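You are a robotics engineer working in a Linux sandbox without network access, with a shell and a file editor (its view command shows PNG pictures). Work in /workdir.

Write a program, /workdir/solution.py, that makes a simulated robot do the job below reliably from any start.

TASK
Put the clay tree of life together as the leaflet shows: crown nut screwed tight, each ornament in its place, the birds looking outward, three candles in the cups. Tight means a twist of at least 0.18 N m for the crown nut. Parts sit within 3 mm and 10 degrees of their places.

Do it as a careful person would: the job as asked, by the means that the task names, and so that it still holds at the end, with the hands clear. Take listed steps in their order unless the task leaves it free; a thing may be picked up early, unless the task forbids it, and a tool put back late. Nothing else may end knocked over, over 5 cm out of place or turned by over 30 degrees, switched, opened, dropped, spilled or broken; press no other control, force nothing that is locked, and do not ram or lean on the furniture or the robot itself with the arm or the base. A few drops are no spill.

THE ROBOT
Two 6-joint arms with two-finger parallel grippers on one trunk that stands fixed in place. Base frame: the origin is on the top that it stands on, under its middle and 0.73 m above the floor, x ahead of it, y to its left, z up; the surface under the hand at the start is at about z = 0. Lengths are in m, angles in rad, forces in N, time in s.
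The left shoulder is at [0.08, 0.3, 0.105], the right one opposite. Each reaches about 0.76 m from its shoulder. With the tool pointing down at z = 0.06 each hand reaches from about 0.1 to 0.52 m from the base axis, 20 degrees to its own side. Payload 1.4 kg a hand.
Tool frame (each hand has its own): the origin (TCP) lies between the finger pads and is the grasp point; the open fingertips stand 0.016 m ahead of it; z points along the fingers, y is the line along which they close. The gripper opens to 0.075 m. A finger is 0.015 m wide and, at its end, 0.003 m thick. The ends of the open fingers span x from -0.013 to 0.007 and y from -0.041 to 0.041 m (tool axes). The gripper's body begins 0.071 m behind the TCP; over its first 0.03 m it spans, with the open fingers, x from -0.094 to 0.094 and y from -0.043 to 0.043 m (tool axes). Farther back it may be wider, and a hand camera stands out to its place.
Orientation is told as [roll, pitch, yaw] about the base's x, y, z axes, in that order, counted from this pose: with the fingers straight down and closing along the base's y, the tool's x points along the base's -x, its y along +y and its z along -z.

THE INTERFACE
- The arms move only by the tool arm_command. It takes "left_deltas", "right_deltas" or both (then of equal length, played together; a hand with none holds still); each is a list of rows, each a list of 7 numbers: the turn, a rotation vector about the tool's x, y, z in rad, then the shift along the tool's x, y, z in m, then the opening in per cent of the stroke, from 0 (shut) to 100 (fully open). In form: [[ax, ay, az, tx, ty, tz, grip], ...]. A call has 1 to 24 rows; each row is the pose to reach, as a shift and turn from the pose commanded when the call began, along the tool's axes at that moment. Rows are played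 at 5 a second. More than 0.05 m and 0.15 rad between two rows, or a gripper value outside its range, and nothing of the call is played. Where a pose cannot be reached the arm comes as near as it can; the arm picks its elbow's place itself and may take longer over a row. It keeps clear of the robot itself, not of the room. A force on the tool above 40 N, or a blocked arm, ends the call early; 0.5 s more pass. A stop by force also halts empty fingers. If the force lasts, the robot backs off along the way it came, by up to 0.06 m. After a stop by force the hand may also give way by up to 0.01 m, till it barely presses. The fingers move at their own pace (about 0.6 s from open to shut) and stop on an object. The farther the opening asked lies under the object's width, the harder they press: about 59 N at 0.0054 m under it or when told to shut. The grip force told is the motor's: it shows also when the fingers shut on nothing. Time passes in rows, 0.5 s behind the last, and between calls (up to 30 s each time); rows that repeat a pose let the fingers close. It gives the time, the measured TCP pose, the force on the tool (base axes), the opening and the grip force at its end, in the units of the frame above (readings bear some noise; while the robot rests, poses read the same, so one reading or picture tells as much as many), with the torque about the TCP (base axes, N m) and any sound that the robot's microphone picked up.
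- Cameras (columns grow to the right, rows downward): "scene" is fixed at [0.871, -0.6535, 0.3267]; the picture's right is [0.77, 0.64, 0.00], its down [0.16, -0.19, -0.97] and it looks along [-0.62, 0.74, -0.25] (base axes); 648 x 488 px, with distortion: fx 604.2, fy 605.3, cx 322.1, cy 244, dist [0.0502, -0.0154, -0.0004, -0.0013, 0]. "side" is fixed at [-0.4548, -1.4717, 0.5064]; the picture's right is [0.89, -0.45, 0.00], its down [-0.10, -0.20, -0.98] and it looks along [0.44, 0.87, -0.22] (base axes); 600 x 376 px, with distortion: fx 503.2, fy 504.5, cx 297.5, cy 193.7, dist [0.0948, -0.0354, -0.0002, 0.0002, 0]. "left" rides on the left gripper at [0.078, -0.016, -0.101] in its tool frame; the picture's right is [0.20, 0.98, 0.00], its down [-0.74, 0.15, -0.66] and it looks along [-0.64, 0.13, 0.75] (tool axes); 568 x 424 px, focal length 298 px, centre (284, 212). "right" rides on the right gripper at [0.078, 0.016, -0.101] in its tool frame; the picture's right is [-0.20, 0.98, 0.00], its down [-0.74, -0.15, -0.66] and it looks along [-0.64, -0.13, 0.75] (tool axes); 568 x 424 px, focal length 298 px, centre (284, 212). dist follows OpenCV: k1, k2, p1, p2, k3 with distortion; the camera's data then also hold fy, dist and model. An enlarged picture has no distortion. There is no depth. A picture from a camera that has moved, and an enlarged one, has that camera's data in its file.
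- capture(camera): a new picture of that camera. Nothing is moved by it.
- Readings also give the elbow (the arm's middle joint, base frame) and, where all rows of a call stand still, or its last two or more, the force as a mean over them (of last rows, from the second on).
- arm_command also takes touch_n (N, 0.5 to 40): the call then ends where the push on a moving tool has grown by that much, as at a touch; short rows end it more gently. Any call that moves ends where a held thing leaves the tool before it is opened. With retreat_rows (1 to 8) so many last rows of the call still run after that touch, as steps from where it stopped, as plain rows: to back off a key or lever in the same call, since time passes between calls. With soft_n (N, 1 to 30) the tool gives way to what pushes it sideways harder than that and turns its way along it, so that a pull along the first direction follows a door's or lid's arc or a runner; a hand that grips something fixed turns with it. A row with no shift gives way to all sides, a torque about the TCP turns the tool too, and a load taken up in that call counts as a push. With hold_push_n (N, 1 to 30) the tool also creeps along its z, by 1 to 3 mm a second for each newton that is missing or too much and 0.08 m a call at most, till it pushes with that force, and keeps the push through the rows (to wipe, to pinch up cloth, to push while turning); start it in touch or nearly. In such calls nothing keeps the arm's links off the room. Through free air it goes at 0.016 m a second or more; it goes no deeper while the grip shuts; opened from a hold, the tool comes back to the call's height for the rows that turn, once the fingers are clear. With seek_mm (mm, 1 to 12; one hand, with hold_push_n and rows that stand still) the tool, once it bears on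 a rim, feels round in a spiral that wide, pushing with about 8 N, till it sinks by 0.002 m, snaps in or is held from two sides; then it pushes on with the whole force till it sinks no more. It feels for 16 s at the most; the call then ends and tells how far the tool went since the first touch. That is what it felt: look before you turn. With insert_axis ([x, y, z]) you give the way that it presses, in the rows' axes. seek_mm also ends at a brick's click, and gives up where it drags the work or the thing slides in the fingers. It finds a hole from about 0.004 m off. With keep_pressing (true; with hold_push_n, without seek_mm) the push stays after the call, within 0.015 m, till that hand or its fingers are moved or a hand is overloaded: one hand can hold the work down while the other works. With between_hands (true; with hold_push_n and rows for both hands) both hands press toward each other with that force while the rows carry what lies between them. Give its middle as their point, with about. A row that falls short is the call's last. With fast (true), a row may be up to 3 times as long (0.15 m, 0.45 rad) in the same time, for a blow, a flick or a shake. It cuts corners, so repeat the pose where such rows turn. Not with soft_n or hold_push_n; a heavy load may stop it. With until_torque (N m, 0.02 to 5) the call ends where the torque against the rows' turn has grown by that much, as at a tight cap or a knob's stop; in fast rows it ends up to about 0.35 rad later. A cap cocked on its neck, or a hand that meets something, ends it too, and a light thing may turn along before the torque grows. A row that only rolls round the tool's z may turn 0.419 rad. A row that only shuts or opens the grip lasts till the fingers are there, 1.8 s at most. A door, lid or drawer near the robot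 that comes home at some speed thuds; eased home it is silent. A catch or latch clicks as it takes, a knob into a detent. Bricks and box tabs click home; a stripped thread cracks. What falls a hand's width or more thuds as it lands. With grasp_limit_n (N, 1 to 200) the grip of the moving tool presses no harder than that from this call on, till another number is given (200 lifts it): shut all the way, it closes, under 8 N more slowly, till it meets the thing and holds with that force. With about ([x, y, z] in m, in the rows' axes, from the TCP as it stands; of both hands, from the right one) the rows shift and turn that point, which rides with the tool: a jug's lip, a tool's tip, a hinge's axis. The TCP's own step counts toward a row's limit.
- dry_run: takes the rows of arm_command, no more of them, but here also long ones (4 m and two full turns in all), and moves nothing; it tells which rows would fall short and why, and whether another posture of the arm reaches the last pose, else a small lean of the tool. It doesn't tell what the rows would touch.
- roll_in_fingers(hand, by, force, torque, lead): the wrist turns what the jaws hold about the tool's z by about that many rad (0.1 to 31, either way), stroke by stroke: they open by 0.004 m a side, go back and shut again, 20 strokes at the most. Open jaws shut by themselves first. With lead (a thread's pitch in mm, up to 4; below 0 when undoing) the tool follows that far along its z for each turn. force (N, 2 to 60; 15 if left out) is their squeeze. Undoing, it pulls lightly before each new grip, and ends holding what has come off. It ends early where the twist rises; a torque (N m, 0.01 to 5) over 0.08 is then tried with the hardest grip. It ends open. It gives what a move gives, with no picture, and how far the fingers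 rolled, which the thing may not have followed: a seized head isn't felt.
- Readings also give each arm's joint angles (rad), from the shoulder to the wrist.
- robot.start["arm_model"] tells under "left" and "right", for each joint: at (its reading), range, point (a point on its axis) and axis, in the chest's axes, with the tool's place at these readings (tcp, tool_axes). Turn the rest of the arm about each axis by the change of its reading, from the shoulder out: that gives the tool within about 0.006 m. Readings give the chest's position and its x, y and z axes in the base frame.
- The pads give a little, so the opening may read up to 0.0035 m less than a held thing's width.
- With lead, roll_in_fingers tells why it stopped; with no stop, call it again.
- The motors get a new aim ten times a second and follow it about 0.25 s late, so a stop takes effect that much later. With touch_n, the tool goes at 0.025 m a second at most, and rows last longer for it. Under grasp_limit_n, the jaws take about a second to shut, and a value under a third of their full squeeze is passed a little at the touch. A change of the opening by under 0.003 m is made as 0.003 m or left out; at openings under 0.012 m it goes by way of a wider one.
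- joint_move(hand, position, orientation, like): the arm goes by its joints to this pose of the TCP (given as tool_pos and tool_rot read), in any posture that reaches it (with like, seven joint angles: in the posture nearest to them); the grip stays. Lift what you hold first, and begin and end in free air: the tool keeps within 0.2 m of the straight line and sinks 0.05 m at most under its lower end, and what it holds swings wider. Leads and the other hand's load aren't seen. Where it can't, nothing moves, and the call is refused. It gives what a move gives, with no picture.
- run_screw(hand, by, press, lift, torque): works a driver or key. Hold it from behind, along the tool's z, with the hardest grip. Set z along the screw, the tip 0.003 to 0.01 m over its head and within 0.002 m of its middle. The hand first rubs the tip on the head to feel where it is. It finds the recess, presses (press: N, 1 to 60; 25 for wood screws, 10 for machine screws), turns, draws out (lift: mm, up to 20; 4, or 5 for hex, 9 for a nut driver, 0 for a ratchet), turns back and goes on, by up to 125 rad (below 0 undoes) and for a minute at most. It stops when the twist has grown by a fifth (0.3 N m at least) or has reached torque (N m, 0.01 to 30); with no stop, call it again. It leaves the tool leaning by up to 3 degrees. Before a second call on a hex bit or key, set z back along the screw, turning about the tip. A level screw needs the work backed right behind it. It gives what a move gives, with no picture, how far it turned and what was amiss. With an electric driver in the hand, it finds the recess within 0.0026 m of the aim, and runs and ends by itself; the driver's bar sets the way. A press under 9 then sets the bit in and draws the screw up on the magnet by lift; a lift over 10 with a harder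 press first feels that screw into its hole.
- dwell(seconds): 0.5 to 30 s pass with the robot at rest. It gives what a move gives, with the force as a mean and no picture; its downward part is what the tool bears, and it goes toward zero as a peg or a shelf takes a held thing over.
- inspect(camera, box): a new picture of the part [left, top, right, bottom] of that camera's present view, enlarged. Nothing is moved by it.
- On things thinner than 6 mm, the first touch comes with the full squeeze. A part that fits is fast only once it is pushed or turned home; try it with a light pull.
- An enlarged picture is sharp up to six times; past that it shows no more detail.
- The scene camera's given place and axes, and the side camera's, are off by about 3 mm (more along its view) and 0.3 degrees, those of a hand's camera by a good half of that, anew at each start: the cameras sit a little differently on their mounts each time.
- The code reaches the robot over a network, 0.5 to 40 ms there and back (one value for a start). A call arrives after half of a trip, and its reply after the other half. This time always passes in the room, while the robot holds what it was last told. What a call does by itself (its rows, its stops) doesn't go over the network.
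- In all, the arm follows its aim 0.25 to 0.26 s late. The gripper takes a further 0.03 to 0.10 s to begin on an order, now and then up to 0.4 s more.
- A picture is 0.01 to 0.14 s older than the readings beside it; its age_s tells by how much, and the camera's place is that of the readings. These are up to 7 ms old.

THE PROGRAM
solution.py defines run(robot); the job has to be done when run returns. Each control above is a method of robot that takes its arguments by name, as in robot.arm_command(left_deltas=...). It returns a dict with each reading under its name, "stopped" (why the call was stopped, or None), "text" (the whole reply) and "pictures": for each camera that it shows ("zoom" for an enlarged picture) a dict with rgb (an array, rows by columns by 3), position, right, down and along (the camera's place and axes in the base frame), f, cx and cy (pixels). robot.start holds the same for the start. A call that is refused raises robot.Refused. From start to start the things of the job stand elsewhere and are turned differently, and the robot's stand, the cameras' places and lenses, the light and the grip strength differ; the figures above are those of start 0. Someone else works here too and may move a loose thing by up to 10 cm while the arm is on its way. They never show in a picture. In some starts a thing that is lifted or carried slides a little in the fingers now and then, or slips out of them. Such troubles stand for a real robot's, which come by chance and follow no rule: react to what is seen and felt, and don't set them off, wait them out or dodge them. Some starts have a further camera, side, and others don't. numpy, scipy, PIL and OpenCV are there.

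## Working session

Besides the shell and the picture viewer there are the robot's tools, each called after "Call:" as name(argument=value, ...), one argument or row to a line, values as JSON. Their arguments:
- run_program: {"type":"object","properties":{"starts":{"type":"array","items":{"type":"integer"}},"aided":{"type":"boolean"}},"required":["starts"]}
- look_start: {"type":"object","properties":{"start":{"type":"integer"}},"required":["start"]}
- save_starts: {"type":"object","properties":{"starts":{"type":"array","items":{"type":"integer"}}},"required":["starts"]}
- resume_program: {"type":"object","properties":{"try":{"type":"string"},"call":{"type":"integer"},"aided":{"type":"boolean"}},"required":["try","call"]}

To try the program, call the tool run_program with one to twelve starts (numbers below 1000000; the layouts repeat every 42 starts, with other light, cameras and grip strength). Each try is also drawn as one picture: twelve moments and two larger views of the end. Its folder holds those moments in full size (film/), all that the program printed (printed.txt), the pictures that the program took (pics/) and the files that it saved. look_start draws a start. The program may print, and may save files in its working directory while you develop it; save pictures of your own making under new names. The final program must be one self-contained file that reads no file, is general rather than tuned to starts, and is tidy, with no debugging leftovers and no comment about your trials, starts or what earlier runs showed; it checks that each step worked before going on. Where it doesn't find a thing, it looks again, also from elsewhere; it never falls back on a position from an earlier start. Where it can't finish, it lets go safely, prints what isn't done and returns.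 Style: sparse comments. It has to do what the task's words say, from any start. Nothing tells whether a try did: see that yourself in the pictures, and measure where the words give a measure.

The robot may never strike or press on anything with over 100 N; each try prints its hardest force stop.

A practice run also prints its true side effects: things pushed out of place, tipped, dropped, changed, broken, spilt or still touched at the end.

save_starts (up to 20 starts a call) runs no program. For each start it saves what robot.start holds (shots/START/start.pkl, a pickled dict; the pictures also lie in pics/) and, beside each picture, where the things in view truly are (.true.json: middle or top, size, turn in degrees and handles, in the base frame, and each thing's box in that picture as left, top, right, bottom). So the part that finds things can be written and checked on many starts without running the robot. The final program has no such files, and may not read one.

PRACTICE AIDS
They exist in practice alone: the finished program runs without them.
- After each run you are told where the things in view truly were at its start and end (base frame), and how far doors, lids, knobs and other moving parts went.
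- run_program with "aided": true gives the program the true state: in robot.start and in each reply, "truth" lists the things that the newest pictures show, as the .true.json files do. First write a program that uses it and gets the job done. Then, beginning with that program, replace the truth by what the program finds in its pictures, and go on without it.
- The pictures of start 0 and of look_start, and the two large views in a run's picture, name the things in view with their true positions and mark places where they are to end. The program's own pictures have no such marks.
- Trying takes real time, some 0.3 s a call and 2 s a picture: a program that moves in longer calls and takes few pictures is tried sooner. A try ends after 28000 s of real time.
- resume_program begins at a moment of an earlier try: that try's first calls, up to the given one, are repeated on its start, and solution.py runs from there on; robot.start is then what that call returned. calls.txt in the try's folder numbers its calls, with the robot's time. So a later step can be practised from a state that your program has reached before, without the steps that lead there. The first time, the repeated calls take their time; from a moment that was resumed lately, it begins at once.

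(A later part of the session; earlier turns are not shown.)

```bash
cd /workdir; sed -n 980,1050p runs/029_start55/log.txt | cut -c1-200; echo; sed -n 216,270p runs/029_start44/log.txt | cut -c1-200
```

```text
FILL yellow bird [call 912 t 1282 real 2258]
  carry yellow bird [ 158.3 -246.7    7.2] tilt 90 right cost 3.12 w 8.6 in part 83 on table 10 -> yellow bird [228.1 224.4 138.7] [call 912 t 1282 real 2258]
       locate yellow bird 1 0.76 deg [-0.1 -0.9  0.2] mm [-0.1  0.4  1.2] d372 c915
       locate yellow bird 2 0.68 deg [ 0.2 -0.1  0.3] mm [0.5 0.4 0.2] d373 c917
       locate yellow bird 2 0.66 deg [-0.5  0.1 -0.1] mm [ 0.3 -0.3 -0.6] d374 c919
    pinch 8.6 -> 8.8 36.5
    bear 25.0 off [ 0.3  0.7 -0.4] tilt 0.1 F [0.1, -0.2, -1.1] w 8.8
       fit_load yellow bird 1 0.64 deg [-0.1  0.3 -0.1] mm [0.2 0.7 0. ] d375 c922
    insert [call 922 t 1296 real 2271]
    post 1 [ -13.3 -124.1   -1. ] own [ -13.3 -124.1   -1. ] [call 924 t 1302 real 2281]
       follow_host short bough 1 0.66 deg [ 0.   0.  -0.2] mm [0.  0.5 0.4]  c925
       anchored short bough 1 0.64 deg [ 0. -0. -0.] mm [0.1 0.4 1. ]  c925
       fit_load yellow bird 1 0.52 deg [6.1 0.2 4.2] mm [0.8 1.9 1.6] d376 c925
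    load off 4.8
    bear 18.5 off [0.  1.2 1.4] tilt 0.6 F [-0.7, -0.3, -0.3] w 8.8
       anchored short bough 1 0.53 deg [ 0.1 -0.   0.1] mm [-0.3 -1.1  0.1]  c927
       fit_load yellow bird 1 0.45 deg [-1.3 -0.2 -0.9] mm [1.5 1.6 1.5] d377 c927
    bear 18.5 off [ 1.4 -0.3 -1.6] tilt 0.6 F [0.4, 1.8, -0.1] w 8.8
       anchored short bough 1 0.49 deg [ 0.  -0.1 -0. ] mm [2.2 0.7 1. ]  c929
       fit_load yellow bird 1 0.52 deg [4.6 0.1 1.5] mm [-0.6  3.5  1.9] d378 c929
    load off 5.8
    bear 18.5 off [-0.8  0.5  0.2] tilt 0.3 F [0.1, -1.5, -0.5] w 8.8
       anchored short bough 1 0.57 deg [ 0.1 -0.   0.1] mm [ 0.2 -0.3  0.4]  c931
       fit_load yellow bird 1 0.51 deg [ 0.7  0.1 -1. ] mm [3.4 1.8 1.4] d379 c931
    load off 4.1
    bear 18.5 off [-0.3 -0.2 -0.9] tilt 0.3 F [0.8, 1.3, -0.4] w 8.8
       anchored short bough 1 0.54 deg [ 0.1 -0.1  0.1] mm [0.2 0.3 1. ]  c933
       fit_load yellow bird 1 0.52 deg [-0.   0.1 -0.3] mm [ 1.  -0.1  0.3] d380 c933
    bear 17.0 off [0.5 0.3 1.6] tilt 0.2 F [-0.4, -2.3, -1.2] w 8.8
    descend [call 937 t 1313 real 2302]
    bear 10.0 off [ 0.6 -0.4 -0.5] tilt 0.2 F [0.4, 0.8, 1.6] w 8.8
       anchored short bough 1 0.55 deg [ 0.  -0.1  0.1] mm [ 1.7 -0.5  0.1]  c939
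       fit_load yellow bird 1 0.55 deg [1.2 0.2 0.7] mm [-0.6  1.7  2.2] d381 c939
    bear -1.0 off [1.3 0.4 3.7] tilt 0.8 F [-2.4, -3.1, 2.8] w 8.8
       follow_host short bough 1 0.64 deg [-0.   0.   1.1] mm [-0.7 -1.   0.4]  c943
       anchored short bough 1 0.57 deg [-0.1  0.   0.3] mm [-0.2 -0.8  0.8]  c943
       sits yellow bird 1 0.0 deg [-0.1  0.3 -0.9] mm [ 0.7  0.  -3.5] d382 c943
  !! TROUBLE Trouble the yellow bird is not seen on its seat ['fill', 'carry', 'insert', 'verify'] [call 943 t 1318 real 2314]
RECOVER yellow bird [call 943 t 1318 real 2314]
    find_foot [call 947 t 1326 real 2320]
      disc 0.0 [624. 544.   0.]
      disc 0.61 [280. 224.   0.]
      disc 0.53 [280. 232.   0.]
      disc 0.54 [280. 224.   0.]
       spot_foot foot 1 0.68 deg [-0.8 -0.3  0.4] mm [-0.5  0.6  0.2] d383 c954
    check [call 954 t 1334 real 2335]
       follow_host short bough 1 0.75 deg [ 0.  -0.   0.2] mm [1.6 1.2 0.7]  c957
       anchored short bough 1 0.76 deg [ 0.1 -0.1  0.2] mm [1.9 1.  1.8]  c957
       sits yellow bird 1 0.0 deg [ 0. -0. -0.] mm [0. 0. 0.] d384 c957
       follow_host short bough 1 0.77 deg [ 0.   0.  -0.1] mm [-0.7  0.4  0.7]  c960
       anchored short bough 1 0.73 deg [ 0.   0.  -0.1] mm [-0.9  0.7  1.5]  c960
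       sits yellow bird 1 0.02 deg [ 0.  -0.1 -4.2] mm [-0.6 -1.7  1.7] d385 c960
       follow_host short bough 1 0.78 deg [-0.   0.   0.5] mm [-0.5  2.3  0.7]  c964
       anchored short bough 1 0.76 deg [-0.1  0.  -0. ] mm [ 0.1 -0.1  1.2]  c964
       sits yellow bird 1 0.0 deg [0. 0. 0.] mm [0. 0. 0.] d386 c964
    check [call 964 t 1362 real 2356]
       follow_host short bough 1 0.71 deg [ 0.   0.  -0.6] mm [-0.4 -1.6  1. ]  c968
       anchored short bough 1 0.69 deg [ 0.1  0.  -0.6] mm [-0.6 -1.4  1.8]  c968
       sits yellow bird 1 0.01 deg [ 0.1 -0.1 -2. ] mm [-0.2 -0.6  0.3] d387 c968
       follow_host short bough 1 0.67 deg [ 0.  -0.  -0.3] mm [ 0.4 -0.9  0.6]  c970
       anchored short bough 1 0.63 deg [ 0.1 -0.1 -0.4] mm [ 0.1 -0.8  1.8]  c970
       sits yellow bird 1 0.07 deg [-2.9  0.5  7.7] mm [0.6 2.3 1.3] d388 c970
       follow_host short bough 1 0.79 deg [-0. -0.  0.] mm [ 0.  -0.4  0.5]  c974
       anchored short bough 1 0.8 deg [-0.1  0.   0. ] mm [-0.1 -0.7  0.8]  c974
       sits yellow bird 1 0.0 deg [0. 0. 0.] mm [0. 0. 0.] d389 c974
    search [call 974 t 1383 real 2371]
      390 rec1 yellow bird 0.82 [  9.4 126.4  11.6] tilt 89 low 4.4
      391 rec2 yellow bird 0.84 [  8.4 127.8   8.8] tilt 90 low 1.5
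   searched: missing [] unsure [] [call 981 t 1393 real 2379]
FILL yellow bird [call 981 t 1393 real 2379]
  carry yellow bird [  8.4 127.8   7.2] tilt 90 left cost 7.66 w 28.0 in part 90 on table 0 -> free spot [ 185.1 -106.3    7.2] [call 981 t 1393 real 2382]

FILL back right cactus [call 259 t 390 real 419]
  carry cactus [189.9 214.1  12.6] tilt 91 right cost 8.06 w 36.00000000000001 in part 70 on table 30 -> free spot [143.8  50.7  13.3] [call 259 t 390 real 433]
       locate cactus 1 0.52 deg [ 0.5 -1.4 -4.6] mm [ 4.2  0.1 -2.1] d109 c262
       locate cactus 2 0.36 deg [ 0.4 -0.8 -4.5] mm [ 4.2  1.2 -1.3] d110 c265
       locate cactus 2 0.46 deg [-0.5  1.6  5.2] mm [ 6.1  3.9 -1.9] d111 c268
  !! TROUBLE Trouble the fingers did not close as they should ['fill', 'carry', 'take', 'pinch', 'pinch'] [call 271 t 422 real 460]
    pinch 36.0 -> 21.1 21.8
RECOVER back right cactus [call 273 t 424 real 462]
    find_foot [call 278 t 433 real 470]
      disc 0.85 [312.  16.   0.]
      disc 0.82 [304.  16.   0.]
       spot_foot foot 1 0.69 deg [0.1 0.1 0.1] mm [ 0.2 -0.2 -0.2] d112 c283
FILL back right cactus [call 283 t 439 real 478]
  carry cactus [204.4 219.2  12.5] tilt 91 right cost 7.96 w 50.0 in part 97 on table 31 -> free spot [ 198.2 -299.7   13.3] [call 283 t 439 real 494]
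       locate cactus 1 0.24 deg [ 0.6 -4.5 18.8] mm [-11.9  -6.2  -0.2] d113 c286
  !! TROUBLE Trouble the cactus is not where it was ['carry', 'take', '__enter__', 'hand_at', 'locate'] [call 286 t 464 real 513]
RECOVER back right cactus [call 286 t 464 real 513]
    find_foot [call 290 t 472 real 519]
      disc 0.82 [312.  16.   0.]
      disc 0.84 [312.  16.   0.]
       spot_foot foot 1 0.65 deg [0.  0.1 0.2] mm [ 0.2 -0.1 -0.2] d114 c295
    search [call 295 t 477 real 527]
      115 rec1 cactus 0.81 [187.2 210.1  12.3] tilt 91 low -0.4
      116 rec2 cactus 0.83 [188.  209.9  11.5] tilt 91 low -1.3
   searched: missing [] unsure [] [call 302 t 490 real 540]
FILL back right cactus [call 302 t 490 real 540]
  carry cactus [188.  209.9  12.7] tilt 91 right cost 5.54 w 24.5 in part 50 on table 41 -> back right cactus [350.7 -19.2  21.6] [call 302 t 490 real 545]
       locate cactus 1 0.24 deg [-0.3  0.2  3.7] mm [-6.9 -9.5  0.3] d117 c305
  !! TROUBLE Trouble the cactus is not where it was ['carry', 'take', '__enter__', 'hand_at', 'locate'] [call 305 t 503 real 554]
RECOVER back right cactus [call 305 t 503 real 554]
    find_foot [call 310 t 512 real 560]
      disc 0.82 [304.  16.   0.]
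       spot_foot foot 1 0.67 deg [ 0.1  0.1 -0. ] mm [ 0.1 -0.2 -0.2] d118 c313
    search [call 313 t 515 real 565]
      119 rec1 cactus 0.79 [186.8 209.3  12.8] tilt 91 low 0.3
      120 rec2 cactus 0.83 [189.3 209.9  11.4] tilt 91 low -1.4
   searched: missing [] unsure [] [call 319 t 525 real 574]
FILL back right cactus [call 319 t 525 real 574]
  carry cactus [189.3 209.9  12.6] tilt 91 right cost 8.37 w 26.000000000000004 in part 61 on table 30 -> free spot [ 232. -298.   15.] [call 319 t 525 real 587]
       locate cactus 1 0.79 deg [ 0.3 -0.4 -0.3] mm [ 1.5 -0.6 -0.9] d121 c322
       locate cactus 2 0.69 deg [ 0.2 -0.3 -0.1] mm [ 1.6 -0.8 -0.1] d122 c325
       locate cactus 2 0.46 deg [-0.3  0.4 -0.2] mm [ 0.8 -1.2 -1.4] d123 c329
    pinch 26.0 -> 24.1 21.4
    bear 25.0 off [-0.5  0.5 -2.7] tilt 0.1 F [0.0, -0.1, -1.4] w 24.1
       fit_load cactus 1 0.37 deg [-4.   5.9 -4.2] mm [ 2.1  0.  -2.9] d124 c332
    load off 4.0
    set_down [call 332 t 554 real 610]
       fit_load cactus 1 0.71 deg [ 1.7  0.6 -0.5] mm [-0.3  0.2 -1.6] d125 c334
    bear 7.0 off [0.2 0.2 1.3] tilt 0.5 F [-0.8, -0.9, 0.4] w 24.1
    search [call 338 t 566 real 624]
      126 rec1 cactus 0.92 [ 230.6 -262.4   12.8] tilt 91 low -0.0
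      127 rec2 cactus 0.90 [ 231.9 -261.3   11.9] tilt 91 low -1.0
   searched: missing [] unsure [] [call 344 t 573 real 633]
FILL back right cactus [call 344 t 573 real 633]
  carry cactus [ 231.9 -261.3   12.8] tilt 91 right cost 3.98 w 24.5 in part 60 on table 31 -> back right cactus [350.7 -19.2  21.6] [call 344 t 573 real 634]
```

```bash
cd /workdir; wc -l src/?_*.py; grep -h "RESULT\|HITS" tmp/b_e/*.txt | head -100; ps aux | grep offline | head
```

```text
   184 src/a_geom.py
   162 src/b_shapes.py
   387 src/c_vision.py
   236 src/d_world.py
   204 src/e_arm.py
   120 src/f_plan.py
   376 src/g_eyes.py
   401 src/h_hands.py
   345 src/i_job.py
  2415 total
HITS 6 [(318.1, 'left', 'candle', -0.0016, 16, [201.0, -153.0, 32.0], [202.0, -124.0, 34.0]), (318.3, 'left', 'candle', -0.0109, 16, [199.0, -142.0, 43.0], [202.0, -124.0, 34.0]), (318.5, 'left', 'candle', -0.02, 16, [198.0, -131.0, 51.0], [202.0, -124.0, 34.0]), (318.7, 'left', 'candle', -0.02, 16, [198.0, -126.0, 55.0], [202.0, -124.0, 34.0]), (318.9, 'left', 'candle', -0.02, 16, [198.0, -126.0, 55.0], [202.0, -124.0, 34.0]), (319.6, 'left', 'candle', -0.0143, 16, [190.0, -119.0, 67.0], [202.0, -124.0, 34.0])]
RESULT 0 OK [] True
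HITS 0 []
RESULT 1 OK [] True
HITS 0 []
RESULT 10 OK [] True
HITS 0 []
RESULT 11 OK [] True
HITS 0 []
RESULT 12 OK [] True
HITS 0 []
RESULT 13 FAIL ['long bough', 'pink flower', 'orange flower', 'bead', 'short bough', 'crown nut', 'teal bird', 'yellow bird', 'top candle', 'left candle', 'right candle'] False
HITS 0 []
RESULT 14 FAIL ['bead', 'short bough', 'crown nut', 'teal bird', 'yellow bird', 'top candle', 'left candle', 'right candle'] False
HITS 0 []
RESULT 15 OK [] True
HITS 6 [(379.1, 'left', 'long bough', -0.0022, 49, [250.0, -22.0, 105.0], [235.0, -66.0, 82.0]), (379.8, 'left', 'long bough', -0.0022, 49, [250.0, -22.0, 105.0], [235.0, -66.0, 82.0]), (380.0, 'left', 'long bough', -0.0022, 49, [250.0, -22.0, 105.0], [235.0, -66.0, 82.0]), (380.2, 'left', 'long bough', -0.0022, 49, [250.0, -22.0, 105.0], [235.0, -66.0, 82.0]), (380.4, 'left', 'long bough', -0.0022, 49, [250.0, -22.0, 105.0], [235.0, -66.0, 82.0]), (380.6, 'left', 'long bough', -0.0022, 49, [250.0, -22.0, 105.0], [235.0, -66.0, 82.0])]
RESULT 16 OK [] True
HITS 0 []
RESULT 17 OK [] True
HITS 0 []
RESULT 2 OK [] True
HITS 0 []
RESULT 25 OK [] True
HITS 1 [(373.0, 'left', 'cactus', -0.0017, 41, [323.0, -60.0, 74.0], [327.0, -57.0, 49.0])]
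RESULT 3 OK [] True
HITS 0 []
RESULT 4 OK [] True
HITS 6 [(878.4, 'right', 'teal bird', -0.0017, 40, [298.0, -111.0, 182.0], [309.0, -97.0, 162.0]), (879.1, 'right', 'teal bird', -0.0017, 40, [298.0, -111.0, 182.0], [309.0, -97.0, 162.0]), (879.3, 'right', 'teal bird', -0.0017, 40, [298.0, -111.0, 182.0], [309.0, -97.0, 162.0]), (879.5, 'right', 'teal bird', -0.0017, 40, [298.0, -111.0, 182.0], [309.0, -97.0, 162.0]), (879.7, 'right', 'teal bird', -0.0017, 40, [298.0, -111.0, 182.0], [309.0, -97.0, 162.0]), (879.9, 'right', 'teal bird', -0.0017, 40, [298.0, -111.0, 182.0], [309.0, -97.0, 162.0])]
RESULT 5 OK [] True
HITS 0 []
RESULT 6 OK [] True
HITS 0 []
RESULT 7 FAIL ['long bough', 'pink flower', 'orange flower', 'bead', 'short bough', 'crown nut', 'teal bird', 'yellow bird', 'top candle', 'left candle', 'right candle'] False
HITS 0 []
RESULT 9 OK [] True
agent     9054  0.0  0.0   7696  3240 ?        S    07:17   0:00 timeout 900 nice python tools/offline.py 18 1 0.004 0.004
agent     9107  0.0  0.0   4320  2644 ?        S    07:18   0:00 grep offline
```

```bash
cd /workdir; cat src/a_geom.py src/b_shapes.py
```

```text
import copy
import itertools
from collections import Counter, namedtuple
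from contextlib import contextmanager, suppress

import cv2
import numpy as np
from numpy.linalg import inv
from scipy.linalg import block_diag
from scipy.ndimage import distance_transform_edt
from scipy.optimize import least_squares
from scipy.sparse.csgraph import dijkstra
from scipy.spatial import ConvexHull
from scipy.spatial.distance import cdist
from scipy.spatial.transform import Rotation

MM = 1e-3
DEG = np.pi / 180
EX, EY, EZ = np.eye(3)
CORNERS = np.array(list(itertools.product((-1, 1), repeat=3)))
DOWN = np.diag([-1.0, 1.0, -1.0])
HANDS = ("left", "right")


# ---------------------------------------------------------------- geometry

def unit(v):
    v = np.asarray(v, float)
    return v / np.maximum(np.linalg.norm(v, axis=-1, keepdims=True), 1e-12)


def norm(v):
    return float(np.linalg.norm(v))


def wrap(a):
    return (a + np.pi) % (2 * np.pi) - np.pi


def turn(v):
    return cv2.Rodrigues(np.asarray(v, float))[0]


def turn_of(R):
    return Rotation.from_matrix(R).as_rotvec()


def spin(axis, a):
    """Rotation matrices about a coordinate axis; a may be an array."""
    a = np.asarray(a, float)
    R = np.zeros(a.shape + (3, 3))
    i, j = (axis + 1) % 3, (axis + 2) % 3
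    R[..., axis, axis] = 1
    R[..., i, i] = R[..., j, j] = np.cos(a)
    R[..., j, i] = np.sin(a)
    R[..., i, j] = -np.sin(a)
    return R


def pose(R=None, p=None):
    R = np.eye(3) if R is None else np.asarray(R)
    T = np.zeros(R.shape[:-2] + (4, 4))
    T[..., :3, :3] = R
    T[..., 3, 3] = 1
    if p is not None:
        T[..., :3, 3] = p
    return T


def apply(T, X):
    return np.asarray(X) @ np.swapaxes(T[..., :3, :3], -1, -2) + (T[..., None, :3, 3] if T.ndim > 2 else T[:3, 3])


def shifted(T, d):
    T = T.copy()
    T[..., :3, 3] += d
    return T


def nudged(T, x, about=None):
    """T turned by x[:3] about a point (its own origin if none), then shifted by x[3:]."""
    c = T[:3, 3] if about is None else about
    R = turn(x[:3])
    return pose(R, c - R @ c + x[3:]) @ T


def gap(A, B):
    """The nudge that takes A to B."""
    return np.r_[turn_of(B[:3, :3] @ A[:3, :3].T), B[:3, 3] - A[:3, 3]]


def swing(a, b):
    """The least rotation that takes direction a to direction b."""
    axis = np.cross(a, b)
    if norm(axis) < 1e-9:
        axis = np.cross(a, EX if abs(a[0]) < 0.9 else EY)
    return turn(unit(axis) * np.arccos(np.clip(unit(a) @ unit(b), -1, 1)))


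def angle(a, b):
    return float(np.arccos(np.clip(unit(a) @ unit(b), -1, 1)))


def heading(T):
    return np.arctan2(T[..., 1, 0], T[..., 0, 0])


def swivelled(T, a, about=None):
    """T turned about an upright axis."""
    return nudged(T, np.r_[0, 0, a, 0, 0, 0], about)


def levelled(T, middle):
    """The upright pose on the table that has T's heading and its middle over the same spot."""
    return pose(spin(2, heading(T)), apply(T, middle) * [1, 1, 0])


# ---------------------------------------------------------------- arm kinematics
# Joints are counted alike for both arms: yaw, shoulder, elbow, wrist pitch, wrist side tilt, roll.

SIDE = {"left": 1.0, "right": -1.0}
BASE = {"left": np.array([0.06, 0.3, 0.0]), "right": np.array([0.06, -0.3, 0.0])}
SHOULDER = np.array([0.02, 0.0, 0.105])
UPPER_ARM, FOREARM, WRIST_DROP = 0.264, np.array([0.245, 0.0, 0.06]), 0.074
WRIST_TO_TCP = np.array([0.044, 0.0, 0.1663])
JOINT_LOW = np.array([-2.58, -1.536, 0.035, -1.536, -1.536, -2.059])
JOINT_HIGH = np.array([2.58, 2.059, 3.054, 1.536, 1.536, 2.059])


def joints_from_reading(hand, read):
    s = SIDE[hand]
    return np.array([-s * read[0], read[1], read[3], read[4], s * (read[5] - np.pi / 2), s * read[6]])


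def joints_to_reading(hand, q):
    s = SIDE[hand]
    return [float(v) for v in (-s * q[0], q[1], 0.0, q[2], q[3], s * q[4] + np.pi / 2, s * q[5])]


def chain(hand, q):
    """Tool pose, a point on each joint's axis, and the axes; q may hold many postures."""
    q = np.asarray(q, float)
    yaw = spin(2, q[..., 0])
    shoulder = BASE[hand] + yaw @ SHOULDER
    elbow = shoulder + yaw @ spin(1, q[..., 1]) @ (UPPER_ARM * EZ)
    knuckle = elbow + yaw @ spin(1, q[..., 1] + q[..., 2] - np.pi / 2) @ FOREARM
    pitch = yaw @ spin(1, q[..., 1] + q[..., 2] + q[..., 3] - np.pi)
    wrist = knuckle - WRIST_DROP * pitch[..., 2]
    side = pitch @ spin(0, q[..., 4])
    R = side @ spin(2, q[..., 5]) @ DOWN
    points = np.stack([BASE[hand] + 0 * wrist, shoulder, elbow, knuckle, wrist, wrist], -2)
    axes = np.stack([yaw[..., 2], yaw[..., 1], yaw[..., 1], yaw[..., 1], pitch[..., 0], side[..., 2]], -2)
    return pose(R, wrist + R @ WRIST_TO_TCP), points, axes


def forward(hand, q):
    return chain(hand, q)[0]


def jacobian(hand, q):
    T, points, axes = chain(hand, q)
    return np.vstack([axes.T, np.cross(axes, T[:3, 3] - points).T])


def inverse(hand, T):
    """Joints for tool poses, and how far (rad) they stay inside the joints' ranges; below 0 is out of reach."""
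    R = T[..., :3, :3]
    w = T[..., :3, 3] - R @ WRIST_TO_TCP - BASE[hand]
    yaw = np.arctan2(w[..., 1], w[..., 0])
    M = spin(2, -yaw) @ R @ DOWN
    side = np.arcsin(np.clip(-M[..., 1, 2], -1, 1))
    pitch = np.arctan2(M[..., 0, 2], M[..., 2, 2])
    roll = np.arctan2(M[..., 1, 0], M[..., 1, 1])
    r = np.hypot(w[..., 0], w[..., 1]) + WRIST_DROP * np.sin(pitch) - SHOULDER[0]
    z = w[..., 2] + WRIST_DROP * np.cos(pitch) - SHOULDER[2]
    fore = norm(FOREARM)
    c = (r * r + z * z - UPPER_ARM ** 2 - fore ** 2) / (2 * UPPER_ARM * fore)
    bend = np.arccos(np.clip(c, -1, 1))
    shoulder = np.arctan2(r, z) - np.arctan2(fore * np.sin(bend), UPPER_ARM + fore * np.cos(bend))
    elbow = bend + np.arctan2(FOREARM[2], FOREARM[0])
    q = np.stack([yaw, shoulder, elbow, wrap(pitch + np.pi - shoulder - elbow), side, roll], -1)
    room = np.minimum(q - JOINT_LOW, JOINT_HIGH - q).min(-1)
    room = np.minimum(room, np.where(c < 1, bend - 0.35, -c))
    return q, np.minimum(room, 5 * (np.hypot(w[..., 0], w[..., 1]) - 0.07))


# ---------------------------------------------------------------- shapes
# A shape is a list of convex pieces of one colour each. Sizes are in mm; z runs up from a part's lowest point.

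BLUE, PINK, GREEN, RED, ORANGE, YELLOW, TEAL, PURPLE, WOOD, GREY, DARK, METAL = range(12)


class Piece:
    def __init__(self, colour, points):
        hull = ConvexHull(np.asarray(points, float) * MM)
        self.colour = colour
        self.points = hull.points[hull.vertices]
        self.planes = np.unique(hull.equations.round(7), axis=0)


def lathe(colour, profile, x=0.0, y=0.0, sides=32):
    a = np.arange(sides) * 2 * np.pi / sides
    return Piece(colour, [(x + r * np.cos(t), y + r * np.sin(t), z) for r, z in profile for t in a])


def slab(colour, outline, y0, y1):
    return Piece(colour, [(x, y, z) for x, z in outline for y in (y0, y1)])


def block(colour, xs, ys, zs):
    return Piece(colour, list(itertools.product(xs, ys, zs)))


def rod(colour, a, b, r, end=None, sides=16):
    """A round bar between two points of the xz plane, of radius r, or from r to end."""
    a, b = np.array([a[0], 0, a[1]], float), np.array([b[0], 0, b[1]], float)
    t = np.arange(sides)[:, None] * 2 * np.pi / sides
    ring = np.cos(t) * EY + np.sin(t) * np.cross(EY, unit(b - a))
    return Piece(colour, np.vstack([a + r * ring, b + (r if end is None else end) * ring]))


def bevelled(colour, outline, half, bevel):
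    outline = np.array(outline, float)
    inner = outline - bevel * unit(outline - outline.mean(0))
    layers = ((outline, half - bevel), (0.7 * outline + 0.3 * inner, half - 0.3 * bevel), (inner, half))
    return Piece(colour, [(x, s * y, z) for ring, y in layers for x, z in ring for s in (-1, 1)])


def lobes(colour, count, profile, width):
    """Ribs round the z axis; the profile gives their crests."""
    top = max(r for r, _ in profile)
    t = np.radians([-80, -50, -25, 0, 25, 50, 80])
    lobe = [((top - width + width * np.cos(a)) * r / top, width * np.sin(a) * r / top, z) for r, z in profile for a in t]
    lobe = np.array(lobe + [(0, 0, profile[0][1]), (0, 0, profile[-1][1])])
    return [Piece(colour, lobe @ spin(2, 2 * np.pi * k / count).T) for k in range(count)]


def disc(x, z, r, sides=12):
    return [(x + r * np.cos(a), z + r * np.sin(a)) for a in np.arange(sides) * 2 * np.pi / sides]


def leaf(x, z, slope, length, width):
    along, across = np.array([np.cos(slope), np.sin(slope)]), np.array([-np.sin(slope), np.cos(slope)])
    rim = ((-1, 0), (-0.25, 0.95), (0.15, 0.95), (1, 0), (0.15, -0.95), (-0.25, -0.95))
    return [(x, z) + along * length * s + across * width * t for s, t in rim]


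def pin():
    return lathe(METAL, [(1.7, 0), (2.4, 0.9), (2.4, 15)], sides=16)


def socket(x, y, top):
    return lathe(GREEN, [(7.35, top - 19.5), (7.35, top)], x, y)


def foot():
    return [lathe(BLUE, [(73.1, 0), (74, 13), (72.7, 15.3), (40.1, 18.3)], sides=64),
            lathe(PINK, [(40.1, 18.3), (22.9, 25.4)], sides=48), lathe(PINK, [(22.9, 25.4), (16, 43.2)]),
            lathe(PINK, [(16, 43.2), (17.1, 51)]), block(DARK, (-4.5, 4.5), (-2.8, 2.8), (51, 139)),
            lathe(METAL, [(3, 139), (3, 149)], sides=16),
            *(socket(x, y, 36.9) for x in (-36, 36) for y in (-41, 41))]


def bough(path, leaves, extras):
    half = [rod(BLUE, a, b, 6.8) for a, b in zip(path, path[1:])] + extras
    half += [slab(GREEN, leaf(x, z, -26 * DEG, 10.8, 4.8), s * 5.5, s * 7.8) for x, z in leaves for s in (-1, 1)]
    hub = [lathe(BLUE, [(14.8, 0), (17.85, 5), (17.85, 21.1), (14.8, 26)]), block(METAL, (-5.4, 5.4), (-3.6, 3.6), (25, 26.05))]
    return hub + half + [Piece(p.colour, p.points * [-1, 1, 1] / MM) for p in half]


def long_bough():
    crest = [slab(GREEN, leaf(48 + 23.8 * np.sin(a), 31 + 23.8 * np.cos(a), np.pi / 2 - a, 7.9, 4.7), -1.8, 1.8)
             for a in np.radians([-35, 0, 35])]
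    extras = [bevelled(BLUE, disc(48, 31, 18.1), 3.2, 2.5), slab(RED, disc(48, 31, 4.3), -4.2, 4.2), socket(90, 0, 33.8),
              lathe(YELLOW, [(7.5, 32.5), (15, 36.8)], 135), lathe(YELLOW, [(15.05, 36.8), (15.05, 53.3), (14.1, 54)], 135), *crest]
    path = [(10, 14.8), (45.5, 7.6), (116, 7.6), (131, 15.3), (135, 22), (135, 32.5)]
    return bough(path, [(42.2, 8.7), (66.1, 8), (115, 8)], extras)


def short_bough():
    return bough([(10, 14), (36.5, 8.8), (49.6, 10.5), (52, 16), (52, 22)], [(34.2, 9.6)], [socket(52, 0, 41.5)])


def pomegranate():
    return [pin(), lathe(RED, [(4.8, 15.3), (12.25, 18.7), (14, 21.6), (14, 31.65), (11.9, 35.1), (4, 40)]),
            lathe(YELLOW, [(3.9, 40), (5.6, 44.05)], sides=12)]


def cactus():
    return [pin(), *lobes(GREEN, 12, [(8.4, 15.2), (12.5, 19.3), (12.5, 43.5), (10.55, 47.25), (4.1, 51)], 2.5),
            lathe(PINK, [(3.45, 51), (5.05, 54.2)], sides=10)]


def flower(colour):
    return [pin(), lathe(colour, [(7, 15.3), (7, 21)]),
            *lobes(colour, 8, [(13.1, 21), (15.3, 22.5), (15.3, 30.9), (14.2, 32)], 4.35),
            lathe(GREY, [(5.9, 32), (5.1, 34.1), (2.5, 35.4)], sides=16)]


def bird(colour):
    body = [(-8, 19.8), (7.3, 19), (11.8, 21.5), (14.25, 26.5), (15, 29.5), (11.6, 35.6), (4.2, 37.1), (-9.8, 34.9), (-11.9, 31.8)]
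    wing = [(-9.3, 31.1), (1.8, 33.1), (5.7, 30.7), (7.1, 28.6), (6.4, 25.9), (2.4, 23), (-0.9, 23.3)]
    return [pin(), lathe(colour, [(7, 15), (7, 20)]), bevelled(colour, body, 7, 3),
            bevelled(colour, [(-9.8, 26.4), (-7.2, 34.1), (-19.25, 45.9), (-24.55, 39)], 4.2, 1),
            lathe(colour, [(5.5, 34.7), (6.95, 36.6), (6.95, 43.15), (5.5, 45.4), (1.5, 47.4)], 10, sides=20),
            rod(ORANGE, (16, 41), (24.1, 41), 2.85, 0.3, sides=10), slab(GREY, wing, -7.2, 7.2)]


def candle():
    return [lathe(PURPLE, [(8.5, 0), (9, 0.5), (9, 61.8), (2.8, 68)])]


def bead():
    return [lathe(ORANGE, [(14, 0), (17.5, 8), (17.5, 28), (14, 36)])]


def nut():
    return [lathe(PINK, [(12, 0), (12, 12.5)]), lathe(YELLOW, [(11, 12.5), (15, 16.8)]),
            lathe(YELLOW, [(15.05, 16.8), (15.05, 33.3), (14.1, 34)])]


def finger(side):
    """A little oversize, in the tool's frame, with the inner face at y = 0."""
    cuts = [(17.5, -7, 7.5, 3.7), (-16, -32, 9.5, 8), (-32, -47, 11, 13.5), (-50, -90, 13.5, 24), (-62, -96, 15, 30)]
    return [Piece(DARK, [(x, side * y, z) for z, x0, x1, thick in pair for x in (x0, x1) for y in (0, thick)])
            for pair in zip(cuts, cuts[1:])]


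def palm():
    return [block(DARK, (-97, 5), (-52, 52), (-85, -61))]


def leaflet():
    return [slab(GREY, [(0, 0), (205, 0), (152, 260), (148, 260)], -211, 211)]


def rack(x, y):
    return [block(WOOD, (-x, x), (-y, y), (0, 20))]


def arm_mount():
    return [block(DARK, (-37, 37), (-100, 100), (0, 8)), lathe(DARK, [(45, 0), (45, 70), (55, 80), (55, 145)], sides=12)]


def pole():
    return [lathe(DARK, [(57, 0), (57, 105)], sides=12), lathe(DARK, [(32, 105), (32, 600)], sides=12)]
```

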